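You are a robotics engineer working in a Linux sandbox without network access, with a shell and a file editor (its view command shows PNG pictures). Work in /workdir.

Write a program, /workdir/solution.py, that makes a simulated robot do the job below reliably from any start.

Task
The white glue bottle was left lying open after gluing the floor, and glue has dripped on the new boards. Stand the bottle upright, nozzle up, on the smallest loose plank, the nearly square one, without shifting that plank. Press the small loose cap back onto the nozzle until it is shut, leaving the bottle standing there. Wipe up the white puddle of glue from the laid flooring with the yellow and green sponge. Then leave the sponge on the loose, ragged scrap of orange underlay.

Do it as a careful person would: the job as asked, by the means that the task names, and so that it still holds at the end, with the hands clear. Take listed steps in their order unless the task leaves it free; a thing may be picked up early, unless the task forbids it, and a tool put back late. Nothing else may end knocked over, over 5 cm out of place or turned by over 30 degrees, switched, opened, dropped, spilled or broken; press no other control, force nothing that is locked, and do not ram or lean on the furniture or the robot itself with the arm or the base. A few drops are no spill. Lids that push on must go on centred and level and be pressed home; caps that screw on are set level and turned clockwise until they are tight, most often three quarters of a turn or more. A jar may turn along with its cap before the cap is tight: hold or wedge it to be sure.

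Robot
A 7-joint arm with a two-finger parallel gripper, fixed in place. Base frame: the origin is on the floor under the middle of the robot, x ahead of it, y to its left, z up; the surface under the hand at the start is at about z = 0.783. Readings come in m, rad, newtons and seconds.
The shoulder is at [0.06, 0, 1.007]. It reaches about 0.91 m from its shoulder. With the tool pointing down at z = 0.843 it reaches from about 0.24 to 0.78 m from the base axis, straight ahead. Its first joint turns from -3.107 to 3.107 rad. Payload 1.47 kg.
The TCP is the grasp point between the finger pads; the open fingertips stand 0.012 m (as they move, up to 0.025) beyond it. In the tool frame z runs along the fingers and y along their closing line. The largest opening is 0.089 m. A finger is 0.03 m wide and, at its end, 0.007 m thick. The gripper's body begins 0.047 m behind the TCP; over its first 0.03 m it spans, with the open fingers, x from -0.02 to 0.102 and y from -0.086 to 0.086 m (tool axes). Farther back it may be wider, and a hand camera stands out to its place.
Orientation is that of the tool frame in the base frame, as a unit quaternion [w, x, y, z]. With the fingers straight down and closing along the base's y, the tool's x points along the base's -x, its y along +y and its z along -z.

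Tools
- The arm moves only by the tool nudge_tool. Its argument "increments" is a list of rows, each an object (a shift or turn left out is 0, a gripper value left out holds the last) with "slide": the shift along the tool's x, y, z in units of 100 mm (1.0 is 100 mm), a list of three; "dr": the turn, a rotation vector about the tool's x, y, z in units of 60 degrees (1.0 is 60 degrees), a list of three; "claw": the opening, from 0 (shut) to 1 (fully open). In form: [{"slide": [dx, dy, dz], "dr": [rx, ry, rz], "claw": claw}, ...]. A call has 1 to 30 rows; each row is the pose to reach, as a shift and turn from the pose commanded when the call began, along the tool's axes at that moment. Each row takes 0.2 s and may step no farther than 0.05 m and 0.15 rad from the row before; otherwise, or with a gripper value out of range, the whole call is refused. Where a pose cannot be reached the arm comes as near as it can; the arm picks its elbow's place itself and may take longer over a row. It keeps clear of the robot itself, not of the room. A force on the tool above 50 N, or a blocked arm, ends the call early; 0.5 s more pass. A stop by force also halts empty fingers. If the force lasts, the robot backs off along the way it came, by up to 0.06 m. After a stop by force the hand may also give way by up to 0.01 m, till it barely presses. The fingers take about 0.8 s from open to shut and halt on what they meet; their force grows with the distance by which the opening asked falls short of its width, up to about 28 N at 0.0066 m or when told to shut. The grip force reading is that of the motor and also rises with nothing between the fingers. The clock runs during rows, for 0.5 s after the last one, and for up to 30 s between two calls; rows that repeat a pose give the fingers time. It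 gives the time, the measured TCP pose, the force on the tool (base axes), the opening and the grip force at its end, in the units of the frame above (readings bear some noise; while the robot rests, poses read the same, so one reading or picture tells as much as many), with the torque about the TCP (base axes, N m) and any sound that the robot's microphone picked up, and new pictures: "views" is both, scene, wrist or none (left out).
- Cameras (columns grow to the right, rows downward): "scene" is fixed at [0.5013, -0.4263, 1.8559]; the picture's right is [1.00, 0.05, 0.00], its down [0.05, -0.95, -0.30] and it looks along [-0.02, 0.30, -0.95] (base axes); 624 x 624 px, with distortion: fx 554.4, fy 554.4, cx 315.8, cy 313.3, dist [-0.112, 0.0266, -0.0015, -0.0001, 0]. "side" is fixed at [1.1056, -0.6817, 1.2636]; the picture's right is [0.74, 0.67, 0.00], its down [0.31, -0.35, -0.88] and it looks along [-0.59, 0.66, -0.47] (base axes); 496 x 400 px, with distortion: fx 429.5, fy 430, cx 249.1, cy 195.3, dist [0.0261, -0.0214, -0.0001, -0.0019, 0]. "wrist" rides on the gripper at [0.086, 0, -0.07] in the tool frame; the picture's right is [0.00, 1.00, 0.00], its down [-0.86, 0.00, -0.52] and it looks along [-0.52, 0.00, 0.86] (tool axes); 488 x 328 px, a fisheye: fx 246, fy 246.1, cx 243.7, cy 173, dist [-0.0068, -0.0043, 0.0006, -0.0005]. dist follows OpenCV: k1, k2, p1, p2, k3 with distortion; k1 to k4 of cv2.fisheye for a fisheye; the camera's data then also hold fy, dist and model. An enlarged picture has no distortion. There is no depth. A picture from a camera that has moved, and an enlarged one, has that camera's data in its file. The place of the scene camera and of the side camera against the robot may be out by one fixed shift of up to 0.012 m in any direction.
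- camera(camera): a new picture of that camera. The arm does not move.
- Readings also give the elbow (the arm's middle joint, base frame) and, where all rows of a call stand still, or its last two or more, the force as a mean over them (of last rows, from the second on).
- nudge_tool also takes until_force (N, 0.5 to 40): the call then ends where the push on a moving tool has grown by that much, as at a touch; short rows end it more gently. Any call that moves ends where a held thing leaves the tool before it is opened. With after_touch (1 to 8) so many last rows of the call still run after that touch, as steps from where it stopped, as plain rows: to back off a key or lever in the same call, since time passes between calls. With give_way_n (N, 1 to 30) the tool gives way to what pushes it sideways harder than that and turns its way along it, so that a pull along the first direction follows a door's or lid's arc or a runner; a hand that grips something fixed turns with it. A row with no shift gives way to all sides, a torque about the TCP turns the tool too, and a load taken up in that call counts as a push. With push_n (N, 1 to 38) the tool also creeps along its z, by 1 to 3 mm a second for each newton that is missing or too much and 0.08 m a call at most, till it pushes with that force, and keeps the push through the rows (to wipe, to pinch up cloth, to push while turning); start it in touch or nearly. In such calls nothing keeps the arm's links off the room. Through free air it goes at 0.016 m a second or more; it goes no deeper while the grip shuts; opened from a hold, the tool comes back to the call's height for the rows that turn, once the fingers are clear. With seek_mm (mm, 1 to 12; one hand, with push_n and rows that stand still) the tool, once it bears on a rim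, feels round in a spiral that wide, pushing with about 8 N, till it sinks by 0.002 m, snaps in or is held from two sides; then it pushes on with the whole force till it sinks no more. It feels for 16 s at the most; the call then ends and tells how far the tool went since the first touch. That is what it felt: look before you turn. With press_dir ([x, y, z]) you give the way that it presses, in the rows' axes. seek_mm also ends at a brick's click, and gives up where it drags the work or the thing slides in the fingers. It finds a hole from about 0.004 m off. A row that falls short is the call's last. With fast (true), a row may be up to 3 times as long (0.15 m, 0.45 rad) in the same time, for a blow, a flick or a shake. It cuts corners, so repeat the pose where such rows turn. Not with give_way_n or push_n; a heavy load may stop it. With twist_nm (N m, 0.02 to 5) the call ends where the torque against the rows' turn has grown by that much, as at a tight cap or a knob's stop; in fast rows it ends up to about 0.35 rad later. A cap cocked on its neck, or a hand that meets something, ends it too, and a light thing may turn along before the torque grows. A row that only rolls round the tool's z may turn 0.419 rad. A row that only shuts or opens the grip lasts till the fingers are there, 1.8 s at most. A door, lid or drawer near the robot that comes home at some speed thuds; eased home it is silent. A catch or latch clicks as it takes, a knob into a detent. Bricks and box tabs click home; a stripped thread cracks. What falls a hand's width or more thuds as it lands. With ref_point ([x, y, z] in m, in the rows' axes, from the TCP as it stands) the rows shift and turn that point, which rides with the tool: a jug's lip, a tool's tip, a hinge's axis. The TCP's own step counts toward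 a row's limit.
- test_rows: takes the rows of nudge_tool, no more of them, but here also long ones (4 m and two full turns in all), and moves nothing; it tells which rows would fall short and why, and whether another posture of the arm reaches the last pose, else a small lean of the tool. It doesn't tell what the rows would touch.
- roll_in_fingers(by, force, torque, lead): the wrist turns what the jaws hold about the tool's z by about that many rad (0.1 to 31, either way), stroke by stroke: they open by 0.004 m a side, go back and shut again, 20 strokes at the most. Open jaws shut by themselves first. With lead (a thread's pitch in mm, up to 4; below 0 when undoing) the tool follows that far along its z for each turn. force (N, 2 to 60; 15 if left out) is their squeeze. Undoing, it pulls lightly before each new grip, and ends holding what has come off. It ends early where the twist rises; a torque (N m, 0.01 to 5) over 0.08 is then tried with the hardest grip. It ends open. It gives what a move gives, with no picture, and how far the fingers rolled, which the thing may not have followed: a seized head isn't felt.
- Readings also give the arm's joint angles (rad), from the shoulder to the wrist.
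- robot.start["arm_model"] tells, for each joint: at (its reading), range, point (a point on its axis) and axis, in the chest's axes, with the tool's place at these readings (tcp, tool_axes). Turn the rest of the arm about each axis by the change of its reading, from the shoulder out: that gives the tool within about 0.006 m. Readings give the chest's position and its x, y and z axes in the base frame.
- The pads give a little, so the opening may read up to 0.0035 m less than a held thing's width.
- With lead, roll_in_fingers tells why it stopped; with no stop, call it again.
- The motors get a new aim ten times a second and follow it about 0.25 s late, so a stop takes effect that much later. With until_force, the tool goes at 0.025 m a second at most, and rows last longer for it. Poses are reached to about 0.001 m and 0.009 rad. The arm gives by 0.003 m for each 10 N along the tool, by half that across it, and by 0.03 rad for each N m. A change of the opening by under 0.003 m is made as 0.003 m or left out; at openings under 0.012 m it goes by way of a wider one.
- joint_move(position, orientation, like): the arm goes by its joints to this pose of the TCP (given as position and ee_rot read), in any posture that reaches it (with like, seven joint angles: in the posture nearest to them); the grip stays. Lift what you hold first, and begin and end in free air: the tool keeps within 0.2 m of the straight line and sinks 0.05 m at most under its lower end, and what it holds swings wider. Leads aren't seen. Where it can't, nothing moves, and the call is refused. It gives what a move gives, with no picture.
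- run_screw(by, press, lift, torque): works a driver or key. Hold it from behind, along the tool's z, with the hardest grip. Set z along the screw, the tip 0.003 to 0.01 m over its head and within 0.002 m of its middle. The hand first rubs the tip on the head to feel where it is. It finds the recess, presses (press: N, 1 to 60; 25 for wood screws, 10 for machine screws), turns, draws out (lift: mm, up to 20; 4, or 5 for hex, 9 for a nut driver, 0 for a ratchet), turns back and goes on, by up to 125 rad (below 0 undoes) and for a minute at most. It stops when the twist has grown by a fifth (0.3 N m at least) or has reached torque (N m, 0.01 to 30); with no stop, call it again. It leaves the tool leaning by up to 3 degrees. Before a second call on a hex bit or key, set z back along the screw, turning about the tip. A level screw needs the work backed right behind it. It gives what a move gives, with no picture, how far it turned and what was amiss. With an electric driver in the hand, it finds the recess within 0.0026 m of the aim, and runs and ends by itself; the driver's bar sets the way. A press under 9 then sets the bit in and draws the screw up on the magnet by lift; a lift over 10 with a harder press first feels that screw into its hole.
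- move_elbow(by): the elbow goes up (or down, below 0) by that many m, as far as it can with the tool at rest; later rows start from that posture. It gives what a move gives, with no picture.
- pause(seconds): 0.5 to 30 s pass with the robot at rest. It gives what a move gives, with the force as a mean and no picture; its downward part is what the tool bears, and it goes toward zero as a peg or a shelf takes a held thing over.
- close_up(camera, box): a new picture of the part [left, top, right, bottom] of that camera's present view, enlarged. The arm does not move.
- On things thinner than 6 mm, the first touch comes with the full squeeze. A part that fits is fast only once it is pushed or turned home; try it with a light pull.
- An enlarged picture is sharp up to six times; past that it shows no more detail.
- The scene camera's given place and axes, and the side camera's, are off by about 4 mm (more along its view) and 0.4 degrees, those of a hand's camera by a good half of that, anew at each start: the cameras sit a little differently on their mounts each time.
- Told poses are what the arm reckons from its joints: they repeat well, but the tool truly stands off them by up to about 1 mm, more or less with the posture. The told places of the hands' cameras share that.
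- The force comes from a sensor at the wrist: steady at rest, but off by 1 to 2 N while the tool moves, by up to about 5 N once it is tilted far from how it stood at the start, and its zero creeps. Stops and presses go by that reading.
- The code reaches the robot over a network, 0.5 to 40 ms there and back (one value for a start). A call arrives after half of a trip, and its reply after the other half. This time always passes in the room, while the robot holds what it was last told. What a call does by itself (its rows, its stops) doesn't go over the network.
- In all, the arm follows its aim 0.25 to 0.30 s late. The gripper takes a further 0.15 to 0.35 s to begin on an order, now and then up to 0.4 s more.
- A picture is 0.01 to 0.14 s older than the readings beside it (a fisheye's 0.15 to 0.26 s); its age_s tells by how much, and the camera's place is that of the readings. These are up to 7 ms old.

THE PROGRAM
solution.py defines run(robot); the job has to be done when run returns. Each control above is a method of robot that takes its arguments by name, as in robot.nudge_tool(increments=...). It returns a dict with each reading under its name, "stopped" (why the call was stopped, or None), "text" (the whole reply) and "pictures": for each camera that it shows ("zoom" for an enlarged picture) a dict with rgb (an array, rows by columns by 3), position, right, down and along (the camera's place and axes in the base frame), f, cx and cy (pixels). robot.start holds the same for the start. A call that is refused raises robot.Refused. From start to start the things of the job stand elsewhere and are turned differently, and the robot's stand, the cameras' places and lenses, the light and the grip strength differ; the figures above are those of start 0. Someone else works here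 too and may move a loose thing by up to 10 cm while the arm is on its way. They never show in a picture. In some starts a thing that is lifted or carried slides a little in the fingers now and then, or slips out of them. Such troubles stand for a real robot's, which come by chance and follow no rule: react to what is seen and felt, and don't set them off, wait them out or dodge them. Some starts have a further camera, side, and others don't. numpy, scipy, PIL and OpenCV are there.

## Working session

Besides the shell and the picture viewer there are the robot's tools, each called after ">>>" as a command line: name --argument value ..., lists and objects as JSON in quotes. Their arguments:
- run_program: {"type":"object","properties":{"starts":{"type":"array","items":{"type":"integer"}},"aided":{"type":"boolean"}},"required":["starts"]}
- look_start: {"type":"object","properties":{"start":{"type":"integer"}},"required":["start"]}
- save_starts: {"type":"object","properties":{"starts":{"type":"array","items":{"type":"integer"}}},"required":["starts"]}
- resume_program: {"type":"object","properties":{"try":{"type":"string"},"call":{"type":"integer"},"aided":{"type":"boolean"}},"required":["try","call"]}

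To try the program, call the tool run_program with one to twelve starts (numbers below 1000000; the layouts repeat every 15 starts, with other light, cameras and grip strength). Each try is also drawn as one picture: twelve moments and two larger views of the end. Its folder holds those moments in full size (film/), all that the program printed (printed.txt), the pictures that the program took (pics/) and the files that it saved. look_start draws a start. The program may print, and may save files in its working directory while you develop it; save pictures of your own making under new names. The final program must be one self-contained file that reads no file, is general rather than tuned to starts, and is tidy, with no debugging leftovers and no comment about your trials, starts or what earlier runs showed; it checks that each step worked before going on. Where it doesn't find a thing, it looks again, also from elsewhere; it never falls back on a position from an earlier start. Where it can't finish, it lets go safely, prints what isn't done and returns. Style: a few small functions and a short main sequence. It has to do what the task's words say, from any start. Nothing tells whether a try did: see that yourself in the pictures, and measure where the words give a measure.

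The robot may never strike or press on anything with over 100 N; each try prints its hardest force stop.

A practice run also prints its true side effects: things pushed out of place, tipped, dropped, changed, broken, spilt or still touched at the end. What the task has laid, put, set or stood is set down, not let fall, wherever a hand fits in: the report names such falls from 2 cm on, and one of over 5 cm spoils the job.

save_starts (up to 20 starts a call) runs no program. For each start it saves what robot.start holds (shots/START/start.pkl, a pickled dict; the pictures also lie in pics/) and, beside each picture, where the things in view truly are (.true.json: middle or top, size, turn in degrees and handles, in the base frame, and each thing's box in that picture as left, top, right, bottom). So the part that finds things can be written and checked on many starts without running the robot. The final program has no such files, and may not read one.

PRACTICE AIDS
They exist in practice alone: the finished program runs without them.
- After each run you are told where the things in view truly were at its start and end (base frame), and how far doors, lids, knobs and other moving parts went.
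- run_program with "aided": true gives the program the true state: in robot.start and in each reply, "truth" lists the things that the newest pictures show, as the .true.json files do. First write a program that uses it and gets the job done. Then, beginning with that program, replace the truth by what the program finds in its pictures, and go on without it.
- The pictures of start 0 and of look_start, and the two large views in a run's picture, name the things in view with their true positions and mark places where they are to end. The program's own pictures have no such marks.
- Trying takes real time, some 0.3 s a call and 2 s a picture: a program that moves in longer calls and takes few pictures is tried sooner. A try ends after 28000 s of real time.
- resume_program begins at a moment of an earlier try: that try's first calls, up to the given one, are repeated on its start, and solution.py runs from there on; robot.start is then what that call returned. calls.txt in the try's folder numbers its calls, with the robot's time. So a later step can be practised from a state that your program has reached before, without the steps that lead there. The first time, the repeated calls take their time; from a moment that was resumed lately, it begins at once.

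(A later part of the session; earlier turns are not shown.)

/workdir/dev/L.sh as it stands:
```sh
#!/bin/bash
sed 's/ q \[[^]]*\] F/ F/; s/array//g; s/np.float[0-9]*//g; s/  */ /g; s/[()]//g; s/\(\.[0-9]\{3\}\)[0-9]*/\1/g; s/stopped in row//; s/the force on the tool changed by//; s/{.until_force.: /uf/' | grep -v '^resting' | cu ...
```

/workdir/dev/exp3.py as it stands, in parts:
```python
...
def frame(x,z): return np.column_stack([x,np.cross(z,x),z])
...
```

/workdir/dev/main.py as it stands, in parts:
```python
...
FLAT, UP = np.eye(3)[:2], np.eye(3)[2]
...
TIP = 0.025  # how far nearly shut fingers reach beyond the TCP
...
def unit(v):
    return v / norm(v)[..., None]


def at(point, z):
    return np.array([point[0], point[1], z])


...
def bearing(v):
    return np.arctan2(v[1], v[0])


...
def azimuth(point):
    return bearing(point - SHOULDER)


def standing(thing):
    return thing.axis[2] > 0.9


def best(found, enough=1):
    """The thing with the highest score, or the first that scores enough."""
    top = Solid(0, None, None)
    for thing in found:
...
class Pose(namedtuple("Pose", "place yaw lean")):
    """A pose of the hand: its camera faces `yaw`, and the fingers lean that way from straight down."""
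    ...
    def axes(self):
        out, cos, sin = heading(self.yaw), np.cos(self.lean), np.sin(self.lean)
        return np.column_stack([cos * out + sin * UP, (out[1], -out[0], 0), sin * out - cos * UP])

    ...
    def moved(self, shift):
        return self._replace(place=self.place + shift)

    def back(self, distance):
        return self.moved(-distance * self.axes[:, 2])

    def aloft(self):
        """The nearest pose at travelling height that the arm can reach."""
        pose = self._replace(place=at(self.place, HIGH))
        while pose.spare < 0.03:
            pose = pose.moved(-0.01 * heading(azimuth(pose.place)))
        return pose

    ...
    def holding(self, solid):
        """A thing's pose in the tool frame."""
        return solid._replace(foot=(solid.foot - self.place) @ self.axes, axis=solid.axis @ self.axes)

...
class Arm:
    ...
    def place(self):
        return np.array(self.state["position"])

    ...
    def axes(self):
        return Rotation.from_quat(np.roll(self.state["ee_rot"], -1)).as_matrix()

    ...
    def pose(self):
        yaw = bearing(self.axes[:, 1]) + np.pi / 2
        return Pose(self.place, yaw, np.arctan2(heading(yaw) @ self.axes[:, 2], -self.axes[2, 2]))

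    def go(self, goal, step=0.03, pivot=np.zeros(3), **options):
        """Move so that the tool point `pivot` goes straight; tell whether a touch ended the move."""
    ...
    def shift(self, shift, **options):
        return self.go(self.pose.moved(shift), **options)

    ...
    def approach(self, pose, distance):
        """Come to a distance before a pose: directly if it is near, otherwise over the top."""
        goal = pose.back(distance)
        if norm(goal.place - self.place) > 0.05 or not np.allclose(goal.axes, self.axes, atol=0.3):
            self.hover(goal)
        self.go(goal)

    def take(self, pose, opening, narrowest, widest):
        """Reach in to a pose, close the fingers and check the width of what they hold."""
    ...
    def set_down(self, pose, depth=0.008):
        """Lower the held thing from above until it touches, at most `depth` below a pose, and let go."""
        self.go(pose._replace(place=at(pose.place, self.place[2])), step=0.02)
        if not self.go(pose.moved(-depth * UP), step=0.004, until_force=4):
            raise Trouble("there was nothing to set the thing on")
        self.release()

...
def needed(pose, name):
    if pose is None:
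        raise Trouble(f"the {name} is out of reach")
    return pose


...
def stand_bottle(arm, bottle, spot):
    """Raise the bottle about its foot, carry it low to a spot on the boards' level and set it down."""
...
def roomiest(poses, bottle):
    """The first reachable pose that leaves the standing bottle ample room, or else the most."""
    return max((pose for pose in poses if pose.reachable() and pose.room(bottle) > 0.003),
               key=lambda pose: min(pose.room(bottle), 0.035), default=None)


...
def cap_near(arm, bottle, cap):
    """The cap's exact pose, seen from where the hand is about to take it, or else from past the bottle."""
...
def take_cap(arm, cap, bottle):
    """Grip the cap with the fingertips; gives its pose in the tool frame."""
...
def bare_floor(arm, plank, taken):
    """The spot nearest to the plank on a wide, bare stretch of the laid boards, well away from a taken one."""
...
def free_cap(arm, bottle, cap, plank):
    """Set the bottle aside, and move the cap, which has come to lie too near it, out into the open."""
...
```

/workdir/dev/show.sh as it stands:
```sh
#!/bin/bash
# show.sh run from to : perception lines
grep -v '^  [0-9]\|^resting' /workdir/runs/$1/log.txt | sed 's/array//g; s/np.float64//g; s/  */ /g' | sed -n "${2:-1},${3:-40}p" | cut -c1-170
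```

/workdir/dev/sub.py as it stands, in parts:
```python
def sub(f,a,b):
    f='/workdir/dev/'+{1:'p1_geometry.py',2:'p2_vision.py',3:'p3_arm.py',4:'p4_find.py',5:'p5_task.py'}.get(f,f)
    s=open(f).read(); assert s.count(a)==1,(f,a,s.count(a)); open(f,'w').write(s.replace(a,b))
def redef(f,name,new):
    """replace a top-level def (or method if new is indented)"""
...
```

```bash
cd /workdir; cat dev/p5_task.py; cat dev/build.sh dev/drop.sh dev/h_drop.py; ls dev; ls runs | tail -30
```

```text
# ---------------------------------------------------------------- the bottle

def first_reachable(poses):
    return next((pose for pose in poses if pose.reachable()), None)


def needed(pose, name):
    if pose is None:
        raise Trouble(f"the {name} is out of reach")
    return pose


def raising_grip(bottle):
    """A grip from which the bottle can be set upright, if the arm reaches one."""
    waist = bottle.foot + WAIST * bottle.axis
    if standing(bottle):
        grips = (Pose(waist, azimuth(waist) - roll, -1.19) for roll in (1.48, -1.48, 1.1, -1.1))
    else:
        grips = (Pose(waist, bearing(-bottle.axis), lean) for lean in (0.38, 0.3, 0.21))
    return first_reachable(grip.back(-0.002) for grip in grips)


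def fetching_grip(bottle):
    """A grip at the lying bottle's balance point, leaning outwards if the reach asks for it."""
    middle = bottle.foot + 0.09 * bottle.axis
    yaws = sorted([bearing(bottle.axis), bearing(-bottle.axis)], key=lambda yaw: abs(wrap(azimuth(middle) - yaw)))
    return first_reachable(Pose(middle, yaw, lean).back(-0.002) for yaw in yaws for lean in np.arange(0, 0.7, 0.08))


def take_bottle(arm, bottle, gripper):
    """Approach, look again from near and grip; gives the bottle's pose in the tool frame."""
    distance = 0.1 if standing(bottle) else 0.07
    arm.approach(needed(gripper(bottle), "bottle"), distance)
    bottle = bottle_near(arm.picture("wrist"), bottle)
    grip = needed(gripper(bottle), "bottle")
    arm.approach(grip, distance - 0.01)
    arm.take(grip, 0, 0.054, 0.065)
    return arm.pose.holding(bottle)


def free_spot(plan, bottle, cap):
    """The roomiest pose on the bare underlay from which the lying bottle can be raised."""
    taken = ndimage.binary_opening(~plan.orange, iterations=3)
    for s in np.arange(0, NOZZLE, 0.01):
        taken &= apart(plan.points, bottle.foot + s * bottle.axis) > 0.055
    if cap.score > CLEAR:
        taken |= apart(plan.points, cap.foot) < 0.02
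    room = ndimage.distance_transform_edt(~taken) * plan.cell
    feet = plan.points[room > 0.02][::3]
    spots = []
    for swing in np.radians(np.arange(-60, 61, 10)):
        axis = heading(bearing(bottle.axis) + swing)
        margins = [ndimage.map_coordinates(room, (feet + s * axis - plan.points[0, 0]).T[1::-1] / plan.cell, order=0) - r
                   for s, r in [(0.01, 0.04), (0.06, 0.03), (WAIST, 0.055), (0.18, 0.025), (NOZZLE, 0.005)]]
        spots += [Solid(margin - 0.005 * abs(swing), at(foot, UNDERLAY + 0.0305), axis)
                  for margin, foot in zip(np.min(margins, 0), feet) if margin > 0]
    for spot in sorted(spots, key=lambda spot: -spot.score):
        grip = raising_grip(spot)
        if grip and grip.spare > 0.05 and abs(grip.roll) < 2.6:
            return spot
    raise Trouble("there is no room to raise the bottle")


def fetch_bottle(arm, bottle, plank):
    """Lay the bottle where the hand can get round it."""
    pic = arm.look_at((plank.middle + 2 * bottle.foot) / 3)
    spot = free_spot(Plan(pic, UNDERLAY), bottle, cap_in(arm, pic))
    held = take_bottle(arm, bottle, fetching_grip)
    arm.shift(0.035 * UP, step=0.01)
    pose = arm.pose
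    pose = pose._replace(yaw=pose.yaw + bearing(spot.axis) - bearing(pose.carrying(held).axis))
    arm.set_down(pose._replace(place=spot.foot - pose.axes @ held.foot))


def stand_bottle(arm, bottle, spot):
    """Raise the bottle about its foot, carry it low to a spot on the boards' level and set it down."""
    held = take_bottle(arm, bottle, raising_grip)
    roll, height = np.copysign(1.48, arm.pose.roll), BOARDS + 0.05
    arm.shift(0.035 * UP, step=0.01)
    arm.go(upright(held, at(arm.pose.carrying(held).foot, height), roll), pivot=held.foot)
    held = bottle_in_hand(arm, held)
    arm.go(upright(held, at(arm.pose.carrying(held).foot, height), roll))
    if Plan(arm.picture("scene"), BOARDS, spot[:2], 0.035).orange.mean() > 0.1:
        raise Trouble("the plank is not where it was seen")
    arm.go(upright(held, at(spot, height), roll), step=0.02)
    arm.set_down(upright(bottle_in_hand(arm, held), at(spot, BOARDS), roll), 0.015)


def examine_bottle(arm, plank, bottle):
    """Whether the bottle stands on the plank, and its pose from a closer look."""
    pic = arm.look_at(bottle.foot + 0.1 * bottle.axis)
    if not standing(bottle):
        return False, bottle_near(pic, bottle)
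    offset = heading(plank.yaw + np.array([0, np.pi / 2])) @ (bottle.foot - plank.middle)
    placed = np.all(abs(offset) < (0.045, 0.03))
    guesses = (bottle._replace(foot=at(bottle.foot, level)) for level in (BOARDS, BOARDS if placed else UNDERLAY))
    return placed, neck_near(arm, best(fit(pic, BOTTLE, guess, 0.012 * FLAT, [], [0.006, 0.003, 0.001])
                                       for guess in guesses))


# ---------------------------------------------------------------- the cap

def roomiest(poses, bottle):
    """The first reachable pose that leaves the standing bottle ample room, or else the most."""
    return max((pose for pose in poses if pose.reachable() and pose.room(bottle) > 0.003),
               key=lambda pose: min(pose.room(bottle), 0.035), default=None)


def cap_grip(cap, bottle):
    """A grip across the cap that keeps the hand clear of the bottle, if there is one."""
    if abs(cap.axis[2]) < 0.5:
        tips = at(cap.foot + 0.02 * cap.axis, cap.foot[2] - 0.007)
        grips = [Pose(tips, bearing(side * cap.axis), 0) for side in (1, -1)]
    else:
        tips = cap.foot + 0.0135 * cap.axis - 0.003 * UP
        grips = [Pose(tips, azimuth(tips) + side * roll, lean)
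                 for lean, roll, side in product((0, -0.3, 0.3), np.arange(0, 2.8, 0.45), (1, -1))]
    return roomiest([grip.back(TIP) for grip in grips], bottle)


def cap_near(arm, bottle, cap):
    """The cap's exact pose, seen from where the hand is about to take it, or else from past the bottle."""
    grip = cap_grip(cap, bottle)
    if grip:
        arm.approach(grip, 0.07)
    else:
        arm.hover(Pose(cap.foot, bearing(cap.foot - bottle.foot), 0))
    return confirm(cap_in(arm, arm.picture("wrist"), middle=cap.foot[:2], reach=0.05, cell=0.001), "cap", 0.55)


def take_cap(arm, cap, bottle):
    """Grip the cap with the fingertips; gives its pose in the tool frame."""
    grip = needed(cap_grip(cap, bottle), "cap")
    arm.approach(grip, 0.04)
    arm.grip(0.035)
    arm.take(grip, 0, 0.009, 0.019)
    held = arm.pose.holding(cap)
    return held._replace(foot=held.foot * [1, 0, 1], axis=unit(held.axis * [1, 0, 1]))


def bare_floor(arm, plank, taken):
    """The spot nearest to the plank on a wide, bare stretch of the laid boards, well away from a taken one."""
    plan = Plan(next(arm.views()), BOARDS)
    room = ndimage.distance_transform_edt(ndimage.binary_closing(plan.wood, iterations=2)) * plan.cell
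    labels = ndimage.label(room > 0.03)[0]
    laid = labels == np.bincount(labels[labels > 0], minlength=1).argmax()
    spots = plan.points[laid & (room > 0.085) & (abs(apart(plan.points, SHOULDER) - 0.47) < 0.15)
                        & (apart(plan.points, taken) > 0.18)]
    return needed(min(spots, key=partial(apart, plank.middle), default=None), "bare floor")


def free_cap(arm, bottle, cap, plank):
    """Set the bottle aside, and move the cap, which has come to lie too near it, out into the open."""
    aside = bottle._replace(foot=bare_floor(arm, plank, cap.foot))
    stand_bottle(arm, bottle, aside.foot)
    spot = bare_floor(arm, plank, aside.foot)
    take_cap(arm, cap_near(arm, aside, cap), aside)
    arm.go(arm.pose.aloft())
    arm.set_down(Pose(at(spot, arm.picked.place[2]), azimuth(spot) - arm.picked.roll, arm.picked.lean))


def press_cap(arm, held, bottle, roll):
    """Feel the held cap over the nozzle and press it until it snaps shut."""
    for offset in (0, 0.0025, -0.0025, 0.005, -0.005):
        pose = upright(held, bottle.foot + (NOZZLE + 0.03) * UP, roll)
        look = pose._replace(place=bottle.foot + 0.2 * UP - pose.axes @ (0.025, 0, 0.105))
        corner = look._replace(place=at(look.place, max(pose.place[2], look.place[2])))
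        arm.go(corner)
        arm.go(look)
        bottle, held = neck_near(arm, bottle), cap_in_hand(arm, held)
        arm.go(corner)
        pose = upright(held, bottle.foot + (NOZZLE + 0.005) * UP, roll)
        arm.go(pose.moved(offset * heading(pose.yaw)), step=0.01)
        if not arm.shift(-0.014 * UP, step=0.002, until_force=3):
            for force in (18, 25):
                arm.shift(-0.022 * UP, step=0.003, until_force=force)
                if "snap" in str(arm.state.get("heard")):
                    return arm.release(0.04)
        arm.go(pose, step=0.01)
    raise Trouble("the cap did not snap shut")


def cap_bottle(arm, bottle, cap):
    """Bring the cap from wherever it is and shut it; one that is upside down is only laid on its side."""
    held = take_cap(arm, cap, bottle)
    arm.shift(0.03 * UP, step=0.01)
    if arm.pose.carrying(held).axis[2] < -0.5:
        arm.go(arm.pose._replace(lean=0.9))
        return arm.set_down(arm.picked._replace(lean=0.9), 0.02)
    arm.go(arm.pose.aloft())
    held = cap_in_hand(arm, held)
    roll = 0 if held.axis[2] < -0.95 else np.copysign(1.48, arm.pose.roll)
    arm.go(upright(held, at(bottle.foot, HIGH + (0.03 if roll else -0.035)), roll))
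    press_cap(arm, held, bottle, roll)


# ---------------------------------------------------------------- the sponge

LEANS = np.arange(0, 0.65, 0.1)
SWINGS = sorted(np.arange(-1.5, 1.6, 0.25), key=abs)


def on_sponge(middle, level, yaw, lean):
    """The hand round a sponge that lies on a level."""
    return Pose(at(middle, level + 0.016 + 0.008 * lean), yaw, lean).back(0.02)


def stowing(scrap, lean):
    """A pose with the sponge on the scrap, as nearly lengthwise as the reach allows at this lean."""
    yaws = (scrap.yaw + swing + half for swing, half in product(SWINGS, (0, np.pi)))
    return first_reachable(on_sponge(scrap.middle, BOARDS + 0.003, yaw, lean) for yaw in yaws
                           if np.cos(yaw - azimuth(scrap.middle)) > -0.1)


def sponge_grip(sponge, scrap, bottle):
    """A grip across the sponge, if possible with the least lean that lets it be laid flat on the scrap."""
    least = next((lean for lean in LEANS if stowing(scrap, lean - 0.03)), LEANS[-1])
    grips = [on_sponge(sponge.middle, BOARDS, sponge.yaw + half, lean) for lean in LEANS for half in (0, np.pi)]
    grips.sort(key=lambda grip: (grip.lean < least, abs(grip.lean - least), abs(grip.roll)))
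    return needed(roomiest(grips, bottle), "sponge")


def take_sponge(arm, sponge, scrap, bottle):
    """Approach, look again from near, grip and lift."""
    arm.approach(sponge_grip(sponge, scrap, bottle), 0.12)
    grip = sponge_grip(confirm(sponge_in(arm, arm.picture("wrist")), "sponge"), scrap, bottle)
    arm.approach(grip, 0.09)
    arm.go(grip.back(0.05))
    arm.take(grip, 0.046, 0.04, 0.06)
    arm.shift(0.04 * UP, step=0.01)
    arm.go(arm.pose.aloft())


def turned(grip, point, yaw):
    """The hand with the sponge over a point and along a direction, with the wrist least twisted."""
    return min((grip._replace(place=at(point, grip.place[2]), yaw=yaw + half) for half in (0, np.pi)),
               key=lambda pose: abs(pose.roll))


def glue_left(arm, middle):
    """Points of glue and of underlay round the puddle's place, from three looks past the held sponge."""
    yaw, glue, underlay = azimuth(middle), [], []
    for offset in (-0.11, 0, 0.11):
        spot = middle + offset * heading(yaw)
        arm.go(peeking(spot, yaw, 0))
        plan = Plan(arm.picture("wrist"), BOARDS, middle[:2], 0.25, 0.002)
        strip = abs((plan.points - spot) @ heading(yaw)) < 0.056
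        glue.append(plan.points[plan.smears(strip) & (apart(plan.points, middle) < 0.145)])
        underlay.append(plan.points[plan.orange])
    return np.vstack(glue), np.vstack(underlay)


def lanes(glue, underlay, yaw):
    """How much underlay the sponge would touch, and its strokes, to and fro, over the glue."""
    axes = heading(np.array([yaw, yaw + np.pi / 2]))
    low, high = np.percentile(glue @ axes.T, [0, 100], axis=0)
    middle, (reach, aside) = (low + high) / 2, (high - low) / 2 - (0, 0.01)
    offsets = [0, 0, aside, -aside, 0] if aside > 0.008 else [0, 0]
    touched = np.all(abs(underlay @ axes.T - middle) < (reach + 0.1, max(offsets) + 0.04), 1).sum()
    return touched, yaw, [(middle + [(-way * (reach + 0.05), offset), (way * (reach + 0.005), offset)]) @ axes
                          for offset, way in zip(offsets, cycle((1, -1)))]


def stroke(arm, over, start, end):
    """Set the sponge down at one point and draw it slowly, pressed on the boards, to another."""
    for height in (arm.place[2], over.place[2] + 0.015):
        arm.go(over._replace(place=at(start, height)))
    arm.shift(-0.03 * UP, step=0.004, until_force=3)
    for point in np.linspace(start, end, int(apart(start, end) / 0.06) + 2)[1:]:
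        arm.go(over._replace(place=at(point, arm.place[2])), step=0.0022, push_n=7,
               press_dir=list(-UP @ over.axes))
    arm.shift(0.02 * UP, step=0.01)


def wipe(arm, puddle):
    """Wipe patch after patch, along the puddle's length if the underlay allows, until no glue shows."""
    for _ in range(6):
        glue, underlay = glue_left(arm, puddle.middle)
        if len(glue) < DROP:
            return
        patch = max((glue[apart(glue, point) < 0.055] for point in glue[::5]), key=len)
        touched, yaw, strokes = min((lanes(patch, underlay, puddle.yaw + swing) for swing in SWINGS),
                                    key=lambda plan: plan[0] // 10)
        if touched > 10 and len(glue) < 8 * DROP:
            return
        over = turned(arm.picked, patch.mean(0), yaw)
        for ends in strokes:
            stroke(arm, over, *(ends - 0.02 * over.axes[:, 2]))
        arm.shift(0.04 * UP)
    if len(glue_left(arm, puddle.middle)[0]) > 8 * DROP:
        raise Trouble("glue is left on the boards")


def stow_sponge(arm, scrap):
    """Set the held sponge on the scrap, flat if the reach allows."""
    pose = needed(next(filter(None, (stowing(scrap, arm.picked.lean + tilt) for tilt in LEANS)), None), "scrap")
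    arm.go(peeking(scrap.middle + 0.02 * UP, azimuth(scrap.middle), 0.35))
    if Plan(arm.picture("wrist"), BOARDS, scrap.middle[:2], 0.025, 0.001).orange.mean() < 0.9:
        raise Trouble("the scrap is not where it was seen")
    rise = 0.04 * (pose.lean - arm.picked.lean)
    arm.go(pose.moved(0.05 * UP))
    arm.go(pose.moved(rise * UP), step=0.003, until_force=3)
    arm.release()


# ---------------------------------------------------------------- the job

STEPS = ["standing the bottle on the plank", "shutting the cap", "wiping up the glue",
         "leaving the sponge on the scrap"]


def advance(arm, job):
    """Look at how things stand, and do the first step that is still open."""
    job["puddle"] = job["puddle"] or find(arm, "puddle", puddle_in)
    plank = find(arm, "plank", plank_in)
    placed, bottle = find(arm, "bottle", bottle_in, partial(examine_bottle, arm, plank), FAINT)
    job["done"] = int(placed)
    if not placed:
        if not raising_grip(bottle):
            return fetch_bottle(arm, bottle, plank)
        return stand_bottle(arm, bottle, sharpened(arm, plank_in, plank).middle)

    cap = cap_on(arm, bottle)
    if cap.score < FAINT or cap.foot[2] > BOARDS + SEAT + 0.002:
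        cap = cap if cap.score > FAINT else find(arm, "cap", cap_in, partial(cap_near, arm, bottle), CLEAR)
        return cap_bottle(arm, bottle, cap) if cap_grip(cap, bottle) else free_cap(arm, bottle, cap, plank)

    job["done"] = 2 + job["wiped"]
    sponge, scrap = find(arm, "sponge", sponge_in), find(arm, "scrap", scrap_in)
    if job["wiped"] and apart(sponge.middle, scrap.middle) < 0.04:
        job["done"] = 4
        return
    scrap = sharpened(arm, scrap_in, scrap)
    take_sponge(arm, sponge, scrap, bottle)
    if not job["wiped"]:
        wipe(arm, job["puddle"])
        job["wiped"] = True
    stow_sponge(arm, scrap)


def run(robot):
    arm, job = Arm(robot), {"done": 0, "puddle": None, "wiped": False}
    for _ in range(ROUNDS):
        try:
            advance(arm, job)
        except (Trouble, robot.Refused) as trouble:
            print("Looking again:", trouble)
            arm.let_go()
        if job["done"] == len(STEPS):
            print("The job is done.")
            return
    print("Not done:", "; ".join(STEPS[job["done"]:]))
#!/bin/bash
cd /workdir/dev; cat p1_geometry.py p2_vision.py p3_arm.py p4_find.py p5_task.py > main.py
f="main.py"; for h in "$@"; do f="$f h_$h.py"; done; cat $f > ../solution.py; python -m pyflakes main.py 2>/dev/null; python -c "import ast;ast.parse(open('/workdir/solution.py').read())"; wc -l main.py
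#!/bin/bash
# drop.sh what salt stop
cd /workdir/dev; sed "s/@WHAT@/$1/; s/@SALT@/$2/; s/@STOP@/$3/" h_drop.py > h_tmp.py; ./build.sh log tmp

# ---- dev hook: drop the held thing once at a random moment of a carry
import os as _os
WHAT='@WHAT@'; SALT=@SALT@; STOP=@STOP@
ROUNDS=10
class Dropper:
    def __init__(s,r):
        s.r=r; s.start=r.start; s.Refused=r.Refused; s.state=r.start; s.rows=0; s.done=False
        rng=np.random.default_rng(int(r.start['pictures']['scene']['rgb'].sum())+SALT)
        s.at={'bottle':rng.uniform(25,49),'cap':rng.uniform(10,27),'sponge':rng.uniform(4,45)}[WHAT]; log('DROP planned at row',s.at)
    def holding(s):
        o,f=s.state['opening'],s.state['grasp_force']
        return f>2.5 and {'bottle':.054<o<.065,'cap':.009<o<.019,'sponge':.04<o<.054}[WHAT]
    def __getattr__(s,n):
        def call(**kw):
            if n=='nudge_tool' and not s.done and s.holding() and 'slide' in kw['increments'][0] and len(kw)==1:
                rows=kw['increments']
                if s.rows+len(rows)>s.at:
                    k=int(s.at-s.rows)+1; o=s.state['opening']; s.done=True
                    rows=[dict(r) for r in rows[:k+3]]
                    for r in rows[k-1:]: r['claw']=(o+.012)/OPEN
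                    s.r.nudge_tool(increments=rows+[rows[-1]]*3)
                    s.state=dict(s.r.pause(seconds=1)); s.state['stopped']='the held thing left the tool'
                    log('DROPPED',WHAT,s.state['position']); _b.print('DROPPED',WHAT); return s.state
                s.rows+=len(rows)
            r=getattr(s.r,n)(**kw)
            if 'opening' in r: s.state=r
            return r
        return call
_co=cap_on
def cap_on(*a):
    if STOP==1: _b.print('STOOD'); raise KeyboardInterrupt
    return _co(*a)
_ts=take_sponge
def take_sponge(*a):
    if STOP==2: _b.print('CAPPED'); raise KeyboardInterrupt
    _ts(*a)
def run(robot):
    import traceback
    try: _run(Dropper(Spy(robot)))
    except (KeyboardInterrupt,SystemExit): pass
    except Exception as e: log(traceback.format_exc()); _b.print('CRASH',repr(e)[:100])
L.sh
arm.py
base.py
build.sh
cls.py
col.py
drop.sh
exp1.py
exp2.py
exp3.py
exp4.py
h_drop.py
h_log.py
h_tmp.py
h_x.py
kin.py
main.py
maps.py
mont.py
p1_geometry.py
p2_vision.py
p3_arm.py
p4_find.py
p5_task.py
show.sh
stat.py
sub.py
t_blob.py
t_bot.py
t_cap.py
t_end.py
t_find.py
t_floor.py
t_glue.py
t_glue2.py
t_mount.py
t_near.py
t_noz.py
t_score.py
t_score2.py
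t_wb.py
t_x.py
t_z.py
util.py
vis.py
021_start144
021_start145
021_start146
021_start147
021_start148
021_start149
021_start150
021_start151
021_start152
021_start153
022_start154
022_start155
022_start156
022_start157
022_start158
022_start159
022_start160
022_start161
022_start162
022_start164
023_start165
023_start166
023_start167
023_start168
023_start169
023_start170
023_start171
023_start172
023_start173
023_start174
```

```bash
cd /workdir/dev; cat sub.py | head -30; python - <<'EOF'
from sub import *
redef(5,'cap_grip','''def capping_grip(cap, bottle):
    """A grip across the cap from which it can be put on, if one keeps the hand clear of the bottle."""
    if lying(cap):
        tips = at(cap.foot + 0.02 * cap.axis, cap.foot[2] - 0.007)
        grips = [Pose(tips, bearing(side * cap.axis), 0) for side in (1, -1)]
    else:
        tips = cap.foot + 0.0135 * cap.axis - 0.003 * UP
        grips = [Pose(tips, azimuth(tips) + side * roll, lean)
                 for lean, roll, side in product((0, -0.3, 0.3), np.arange(0, 2.8, 0.45), (1, -1))]
    return roomiest([grip.back(TIP) for grip in grips], bottle)


def cap_grip(cap, bottle):
    """A capping grip, or else a pinch with the fingers' lower corners that will do to move the cap."""
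    corner = cap.foot + 0.0135 * cap.axis - 0.004 * UP
    yaws = (bearing(cap.axis) if lying(cap) else azimuth(corner)) + np.arange(4) * np.pi / 2
    pinches = (Pose(corner, yaw, lean) for lean, yaw in product((0.3, -0.3, 0.55, -0.55), yaws))
    return capping_grip(cap, bottle) or roomiest(
        (pose.moved(pose.axes @ (np.copysign(0.011, pose.lean), 0, -TIP)) for pose in pinches), bottle)
''')
redef(5,'take_cap','''def take_cap(arm, cap, bottle):
    """Grip the cap with the fingertips; gives its pose in the tool frame."""
    grip = needed(cap_grip(cap, bottle), "cap")
    width = 0.015 + 0.012 * abs(cap.axis @ grip.axes[:, 1])
    arm.approach(grip, 0.04)
    arm.grip(width + 0.02)
    arm.take(grip, 0, width - 0.006, width + 0.004)
    held = arm.pose.holding(cap)
    return held._replace(foot=held.foot * [1, 0, 1], axis=unit(held.axis * [1, 1e-6, 1]))
''')
redef(5,'free_cap','''def free_cap(arm, bottle, cap, plank):
    """Move a cap that is hard to get at out into the open, setting the bottle aside if it is in the way."""
    if not cap_grip(cap, bottle):
        aside = bottle._replace(foot=bare_floor(arm, plank, cap.foot))
        needed(cap_grip(cap, aside), "cap")
        stand_bottle(arm, bottle, aside.foot)
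        bottle = aside
    spot = bare_floor(arm, plank, bottle.foot)
    take_cap(arm, cap_near(arm, bottle, cap), bottle)
    arm.shift(0.03 * UP, step=0.01)
    arm.go(arm.pose.aloft())
    yaw = azimuth(spot) - arm.picked.roll
    arm.set_down(arm.picked._replace(place=at(spot, arm.picked.place[2]), yaw=yaw), 0.04)
''')
sub(5,'if cap_grip(cap, bottle) else free_cap','if capping_grip(cap, bottle) else free_cap')
sub(5,'axis=unit(held.axis * [1, 1e-6, 1]))','axis=unit(held.axis * [1, 0, 1]))')
sub(1,'''    return thing.axis[2] > 0.9
''','''    return thing.axis[2] > 0.9


def lying(thing):
    return abs(thing.axis[2]) < 0.5
''')
EOF
./build.sh; cat h_log.py; ./show.sh 023_start172 1 400 | ./L.sh 170 | grep -n -i -E "DROP|trouble|cap_" | head -40
```

```text
def sub(f,a,b):
    f='/workdir/dev/'+{1:'p1_geometry.py',2:'p2_vision.py',3:'p3_arm.py',4:'p4_find.py',5:'p5_task.py'}.get(f,f)
    s=open(f).read(); assert s.count(a)==1,(f,a,s.count(a)); open(f,'w').write(s.replace(a,b))
def redef(f,name,new):
    """replace a top-level def (or method if new is indented)"""
    import re
    f='/workdir/dev/'+{1:'p1_geometry.py',2:'p2_vision.py',3:'p3_arm.py',4:'p4_find.py',5:'p5_task.py'}[f]
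    s=open(f).read(); ind=re.match(r' *',new).group(0) if new else ''
    m=re.search(r'^'+ind+r'def '+name+r'\(.*?\n(?=\n+'+(r' {0,4}' if ind else '')+r'\S|\n*\Z)',s,re.S|re.M)
    assert m,name
    open(f,'w').write(s[:m.start()]+new+s[m.end():])
1017 main.py


# ---- dev hooks
import json as _json, time as _time, builtins as _b
np.set_printoptions(precision=4,suppress=True,linewidth=200)
_log=open('log.txt','w'); T={}; _t0=_time.time()
def log(*a): _b.print(*a,file=_log,flush=True)
def print(*a): log('PRINT',*a); _b.print(*[str(x)[:60] for x in a])
class Spy:
    def __init__(s,robot): s.r=robot; s.start=robot.start; s.Refused=robot.Refused; s.n=0; s.note(robot.start)
    def note(s,r):
        for t in r.get('truth',[]): T[t['name']]=t
    def __getattr__(s,n):
        def call(**kw):
            s.n+=1
            try: r=getattr(s.r,n)(**kw)
            except s.Refused as e: log('  REFUSED',n,str(e)[:200]); raise
            s.note(r)
            if 'position' in r and n not in ('camera','close_up'):
                ex={k:v for k,v in r.items() if k in('heard',) or 'reach' in k}
                log(f'  {s.n} {n[:5]}',r['clock'],r['position'],'q',np.round(r['joint angles'],1).tolist(),'F',r['wrist_force'],r['opening'],r['grasp_force'],{k:v for k,v in kw.items() if k in('until_force','push_n')} or '',(r['stopped'] or '')[:50],ex or '')
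            return r
        return call
def _wrap(name,true=None):
    f=globals()[name]
    def g(*a,**k):
        r=f(*a,**k); extra=''
        if true in T and hasattr(r,'score') and r[1] is not None:
            c=r.middle if isinstance(r,Patch) else None
            if c is None:
                s=a[0].pose.carrying(r) if 'in_hand' in name else r
                c=s.foot+s.axis*(0.0135 if 'cap' in true else 0.119)
            extra=f'err {np.round((c-T[true]["centre"])*1000,1)} tilt {T[true].get("tilt")}'
        log(f'{name} [{_time.time()-_t0:.0f}s]',(len(r[0]) if name=='glue_left' else (round(float(r.score),2),*r[1:]) if hasattr(r,'score') else r),extra)
        return r
    globals()[name]=g
for _n,_t in [('plank_in','short plank'),('puddle_in',0),('scrap_in','underlay scrap'),('sponge_in','sponge'),('bottle_in','floor glue bottle'),('cap_in','nozzle cap'),('bottle_near','floor glue bottle'),('bottle_in_hand','floor glue bottle'),('bare_floor',0),('neck_near','floor glue bottle'),('cap_on','nozzle cap'),('cap_in_hand','nozzle cap'),('free_spot',0),('glue_left',0),('resting',0)]:
    if _n in globals(): _wrap(_n,_t)
_confirm=confirm
ROUNDS=9
def confirm(found,name,least=SURE):
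    if found.score<least: log('CONFIRM FAILS',name,found)
    return _confirm(found,name,least)
_run=run
def run(robot):
    import traceback
    r=Spy(robot)
    try: prepare(r); _run(r)
    except Exception as e: log(traceback.format_exc()); _b.print('CRASH',repr(e)[:100])
    _b.print(f'real {_time.time()-_t0:.0f}s')
def prepare(robot): pass
1:DROP planned at row 11.847
7:cap_in [73s] 0.74, [ 0.630, -0.049, 0.783 ], [0., 0., 1.] err [0.6 0.4 0.5] tilt 0
22:cap_on [232s] 0.23, [0.430, 0.091, 1.010], [0., 0., 1.] err [-199.1 141.3 228. ] tilt 0
23:cap_in [248s] 0.75, [ 0.629, -0.052 , 0.783 ], [0., 0., 1.] err [-0.8 -2. 0.5] tilt 0
24:cap_in [262s] 0.69, [ 0.629, -0.049, 0.783 ], [0., 0., 1.] err [-0.8 0.3 0.5] tilt 0
25:DROPPED cap [0.629, -0.049, 1.129]
31:cap_on [303s] 0.22, [0.431, 0.091, 1.010], [0., 0., 1.] err [-330.9 148.4 234.3] tilt 95
32:cap_in [331s] 0.7, [ 0.773, -0.051, 0.791], [-0.820, -0.566, -0.078] err [ 0.3 -2.2 0.7] tilt 95
33:cap_in [343s] 0.66, [ 0.773, -0.048, 0.791], [-0.821, -0.565 , -0.078] err [0.9 0.7 0.7] tilt 95
39:cap_in [380s] 0.66, [ 0.773, -0.049, 0.791], [-0.818, -0.568, -0.078] err [0.8 0.2 0.6] tilt 95
53:cap_on [461s] 0.22, [0.432, 0.086, 1.010], [0., 0., 1.] err [-329.4 143.7 234. ] tilt 95
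54:cap_in [476s] 0.7, [ 0.773, -0.051, 0.791], [-0.820, -0.566, -0.078] err [ 0.3 -2.2 0.7] tilt 95
55:cap_in [484s] 0.64, [ 0.774, -0.048, 0.791], [-0.819, -0.567, -0.078] err [1.1 1. 0.7] tilt 95
61:cap_in [518s] 0.67, [ 0.773, -0.049, 0.791], [-0.825, -0.560, -0.067 ] err [ 0.7 -0. 0.8] tilt 95
75:cap_on [585s] 0.23, [0.431, 0.091, 1.010], [0., 0., 1.] err [-330.6 148.5 234.1] tilt 95
76:cap_in [597s] 0.7, [ 0.773, -0.051, 0.791], [-0.821, -0.565 , -0.078] err [ 0.3 -2.2 0.7] tilt 95
77:cap_in [604s] 0.66, [ 0.774 , -0.048, 0.791], [-0.821, -0.564, -0.078] err [0.9 0.7 0.7] tilt 95
83:cap_in [633s] 0.66, [ 0.773, -0.049, 0.791], [-0.825, -0.56 , -0.066] err [ 0.8 -0. 0.8] tilt 95
97:cap_on [689s] 0.22, [0.430, 0.090, 1.010], [0., 0., 1.] err [-331.3 147.9 234.3] tilt 95
98:cap_in [701s] 0.7, [ 0.773, -0.051, 0.791], [-0.820, -0.566, -0.078] err [ 0.3 -2.2 0.7] tilt 95
99:cap_in [706s] 0.66, [ 0.773, -0.049 , 0.791], [-0.820, -0.566 , -0.078] err [0.6 0.4 0.7] tilt 95
105:cap_in [732s] 0.67, [ 0.774, -0.049, 0.791], [-0.820, -0.566, -0.078] err [1.1 0.1 0.6] tilt 95
```

```bash
cd /workdir/dev; python - <<'EOF'
from sub import *
sub(5,'product((0.3, -0.3, 0.55, -0.55), yaws)','product((0.3, -0.3, 0.55), yaws)')
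EOF
./drop.sh cap 1 2
```

```text
1017 main.py
```

>>> run_program --starts '[172,175,176,177,178,179,180,181,182,183]' --aided true

```text
start 172: the program ran to its end; ended at 305 s after 195 calls; force stops 0; side effects: sponge was laid on the spill, not wiped over it; picture: runs/024_start172/film.png
truly, at the start (base frame, m): floor glue bottle middle [0.8, 0.128, 0.813], turned -73.0 degrees; short plank middle [0.428, 0.087, 0.79], turned 0.0 degrees; sponge middle [0.478, -0.145, 0.814]; underlay scrap middle [0.707, -0.456, 0.799], turned -3.0 degrees
truly, at the end (base frame, m): floor glue bottle middle [0.431, 0.088, 0.917], turned 27.0 degrees; short plank middle [0.427, 0.087, 0.79], turned 0.0 degrees; sponge middle [0.478, -0.145, 0.814]; underlay scrap middle [0.707, -0.456, 0.799], turned -3.0 degrees; nozzle cap middle [0.431, 0.088, 1.028], turned 31.0 degrees
DROPPED cap
Looking again: the fingers lost their hold
CAPPED

start 175: the program ran to its end; ended at 1634 s after 980 calls; force stops 0; side effects: sponge was laid on the spill, not wiped over it; picture: runs/024_start175/film.png
truly, at the start (base frame, m): floor glue bottle middle [0.7, 0.128, 0.813], turned -73.0 degrees; short plank middle [0.328, 0.087, 0.79], turned 0.0 degrees; sponge middle [0.251, -0.057, 0.814]; underlay scrap middle [0.621, -0.416, 0.799], turned 175.0 degrees; nozzle cap middle [0.53, -0.05, 0.796], turned -90.0 degrees
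truly, at the end (base frame, m): floor glue bottle middle [0.332, 0.088, 0.917], turned 32.0 degrees; short plank middle [0.328, 0.088, 0.79], turned 0.0 degrees; sponge middle [0.251, -0.057, 0.814]; underlay scrap middle [0.621, -0.416, 0.799], turned 175.0 degrees; full plank middle [0.655, 0.342, 0.82], turned -82.0 degrees; full plank middle [0.651, 0.333, 0.805], turned -83.0 degrees; full plank middle [0.647, 0.324, 0.79], turned -83.0 degrees
Looking again: the fingers lost their hold
DROPPED cap
Looking again: the fingers lost their hold
Looking again: the cap is nowhere to be seen
Looking again: the cap is nowhere to be seen
Looking again: the cap is nowhere to be seen
Looking again: the cap is nowhere to be seen
Looking again: the cap is nowhere to be seen
Looking again: the cap is nowhere to be seen
Not done: shutting the cap; wiping up the glue; leaving the sponge on

start 176: the program ran to its end; ended at 1647 s after 981 calls; force stops 0; side effects: glue bottle/cap tipped; sponge was laid on the spill, not wiped over it; picture: runs/024_start176/film.png
truly, at the start (base frame, m): floor glue bottle middle [0.7, 0.078, 0.813], turned -73.0 degrees; short plank middle [0.328, 0.037, 0.79], turned 0.0 degrees; sponge middle [0.337, -0.115, 0.814]; underlay scrap middle [0.57, -0.579, 0.799], turned -101.0 degrees; nozzle cap middle [0.53, -0.1, 0.796], turned -90.0 degrees
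truly, at the end (base frame, m): floor glue bottle middle [0.332, 0.038, 0.917], turned -50.0 degrees; short plank middle [0.328, 0.037, 0.79], turned 0.0 degrees; sponge middle [0.337, -0.115, 0.814]; underlay scrap middle [0.57, -0.579, 0.799], turned -101.0 degrees
Looking again: the fingers lost their hold
DROPPED cap
Looking again: the fingers lost their hold
Looking again: something is in the way of the fingers
Looking again: something is in the way of the fingers
Looking again: something is in the way of the fingers
Looking again: the cap is not where it was seen
Looking again: the cap is not where it was seen
Looking again: the cap is out of reach
Not done: shutting the cap; wiping up the glue; leaving the sponge on

start 177: the program ran to its end; ended at 325 s after 225 calls; force stops 0; side effects: sponge was laid on the spill, not wiped over it; picture: runs/024_start177/film.png
truly, at the start (base frame, m): floor glue bottle middle [0.75, 0.078, 0.813], turned -73.0 degrees; short plank middle [0.378, 0.037, 0.79], turned 0.0 degrees; sponge middle [0.335, -0.092, 0.814]; underlay scrap middle [0.607, -0.456, 0.799], turned -6.0 degrees; nozzle cap middle [0.58, -0.1, 0.796], turned -90.0 degrees
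truly, at the end (base frame, m): floor glue bottle middle [0.38, 0.04, 0.917], turned 21.0 degrees; short plank middle [0.378, 0.037, 0.79], turned 0.0 degrees; sponge middle [0.335, -0.092, 0.814]; underlay scrap middle [0.607, -0.456, 0.799], turned -6.0 degrees; nozzle cap middle [0.38, 0.04, 1.028], turned 0.0 degrees
DROPPED cap
Looking again: the fingers lost their hold
CAPPED

start 178: the program ran to its end; ended at 281 s after 194 calls; force stops 0; side effects: sponge was laid on the spill, not wiped over it; picture: runs/024_start178/film.png
truly, at the start (base frame, m): floor glue bottle middle [0.75, 0.078, 0.813], turned -73.0 degrees; short plank middle [0.378, 0.037, 0.79], turned 0.0 degrees; sponge middle [0.38, -0.146, 0.814]; underlay scrap middle [0.663, -0.438, 0.799], turned 173.0 degrees
truly, at the end (base frame, m): floor glue bottle middle [0.378, 0.039, 0.917], turned 21.0 degrees; short plank middle [0.378, 0.037, 0.79], turned 0.0 degrees; sponge middle [0.38, -0.146, 0.814]; underlay scrap middle [0.663, -0.438, 0.799], turned 173.0 degrees; nozzle cap middle [0.378, 0.039, 1.028], turned -61.0 degrees
DROPPED cap
Looking again: the fingers lost their hold
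CAPPED

start 179: the program ran to its end; ended at 268 s after 186 calls; force stops 0; side effects: sponge was laid on the spill, not wiped over it; picture: runs/024_start179/film.png
truly, at the start (base frame, m): floor glue bottle middle [0.8, 0.078, 0.813], turned -73.0 degrees; short plank middle [0.428, 0.037, 0.79], turned 0.0 degrees; sponge middle [0.342, -0.304, 0.814]; underlay scrap middle [0.667, -0.448, 0.799], turned 9.0 degrees; nozzle cap middle [0.63, -0.1, 0.796], turned -90.0 degrees
truly, at the end (base frame, m): floor glue bottle middle [0.429, 0.035, 0.917], turned 21.0 degrees; short plank middle [0.428, 0.037, 0.79], turned 0.0 degrees; sponge middle [0.342, -0.304, 0.814]; underlay scrap middle [0.667, -0.448, 0.799], turned 9.0 degrees; nozzle cap middle [0.429, 0.035, 1.028], turned -36.0 degrees
DROPPED cap
Looking again: the fingers lost their hold
CAPPED

start 180: the program ran to its end; ended at 265 s after 170 calls; force stops 0; side effects: sponge was laid on the spill, not wiped over it; picture: runs/024_start180/film.png
truly, at the start (base frame, m): floor glue bottle middle [0.7, 0.178, 0.813], turned -73.0 degrees; short plank middle [0.328, 0.137, 0.79], turned 0.0 degrees; sponge middle [0.258, -0.026, 0.814]; underlay scrap middle [0.645, -0.337, 0.799], turned -2.0 degrees; nozzle cap middle [0.53, 0.0, 0.796], turned -90.0 degrees; full plank middle [0.655, 0.392, 0.82], turned -82.0 degrees; full plank middle [0.651, 0.383, 0.805], turned -83.0 degrees; full plank middle [0.647, 0.374, 0.79], turned -84.0 degrees
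truly, at the end (base frame, m): floor glue bottle middle [0.328, 0.139, 0.917], turned -125.0 degrees; short plank middle [0.328, 0.137, 0.79], turned 0.0 degrees; sponge middle [0.258, -0.026, 0.814]; underlay scrap middle [0.645, -0.337, 0.799], turned -2.0 degrees
Looking again: the fingers lost their hold
DROPPED cap
Looking again: the fingers lost their hold
CAPPED

start 181: the program ran to its end; ended at 642 s after 420 calls; force stops 0; side effects: glue bottle/cap tipped; sponge was laid on the spill, not wiped over it; picture: runs/024_start181/film.png
truly, at the start (base frame, m): floor glue bottle middle [0.75, 0.178, 0.813], turned -73.0 degrees; short plank middle [0.378, 0.137, 0.79], turned 0.0 degrees; sponge middle [0.383, -0.022, 0.814]; underlay scrap middle [0.605, -0.461, 0.799], turned 61.0 degrees
truly, at the end (base frame, m): floor glue bottle middle [0.378, 0.139, 0.917], turned -152.0 degrees; short plank middle [0.378, 0.137, 0.79], turned 0.0 degrees; sponge middle [0.383, -0.022, 0.814]; underlay scrap middle [0.605, -0.461, 0.799], turned 61.0 degrees; nozzle cap middle [0.511, 0.033, 0.79], turned 31.0 degrees
DROPPED cap
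Looking again: the fingers lost their hold
Looking again: something is in the way of the fingers
Looking again: something is in the way of the fingers
Looking again: something is in the way of the fingers
Looking again: something is in the way of the fingers
Looking again: something is in the way of the fingers
Looking again: something is in the way of the fingers
Looking again: something is in the way of the fingers
Not done: shutting the cap; wiping up the glue; leaving the sponge on

start 182: the program ran to its end; ended at 315 s after 214 calls; force stops 0; side effects: sponge was laid on the spill, not wiped over it; picture: runs/024_start182/film.png
truly, at the start (base frame, m): floor glue bottle middle [0.75, 0.128, 0.813], turned -73.0 degrees; short plank middle [0.378, 0.087, 0.79], turned 0.0 degrees; sponge middle [0.403, -0.135, 0.814]; underlay scrap middle [0.706, -0.488, 0.799], turned -46.0 degrees; nozzle cap middle [0.58, -0.05, 0.796], turned -90.0 degrees
truly, at the end (base frame, m): floor glue bottle middle [0.382, 0.089, 0.917], turned -161.0 degrees; short plank middle [0.378, 0.087, 0.79], turned 0.0 degrees; sponge middle [0.403, -0.135, 0.814]; underlay scrap middle [0.706, -0.488, 0.799], turned -46.0 degrees
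DROPPED cap
Looking again: the fingers lost their hold
CAPPED

start 183: the program ran to its end; ended at 305 s after 203 calls; force stops 0; side effects: sponge was laid on the spill, not wiped over it; picture: runs/024_start183/film.png
truly, at the start (base frame, m): floor glue bottle middle [0.7, 0.128, 0.813], turned -73.0 degrees; short plank middle [0.328, 0.087, 0.79], turned 0.0 degrees; sponge middle [0.347, -0.067, 0.814]; underlay scrap middle [0.559, -0.489, 0.799], turned -107.0 degrees; nozzle cap middle [0.53, -0.05, 0.796], turned -90.0 degrees
truly, at the end (base frame, m): floor glue bottle middle [0.332, 0.089, 0.917], turned -156.0 degrees; short plank middle [0.327, 0.088, 0.79], turned 0.0 degrees; sponge middle [0.347, -0.067, 0.814]; underlay scrap middle [0.559, -0.489, 0.799], turned -107.0 degrees
DROPPED cap
Looking again: the fingers lost their hold
CAPPED
```

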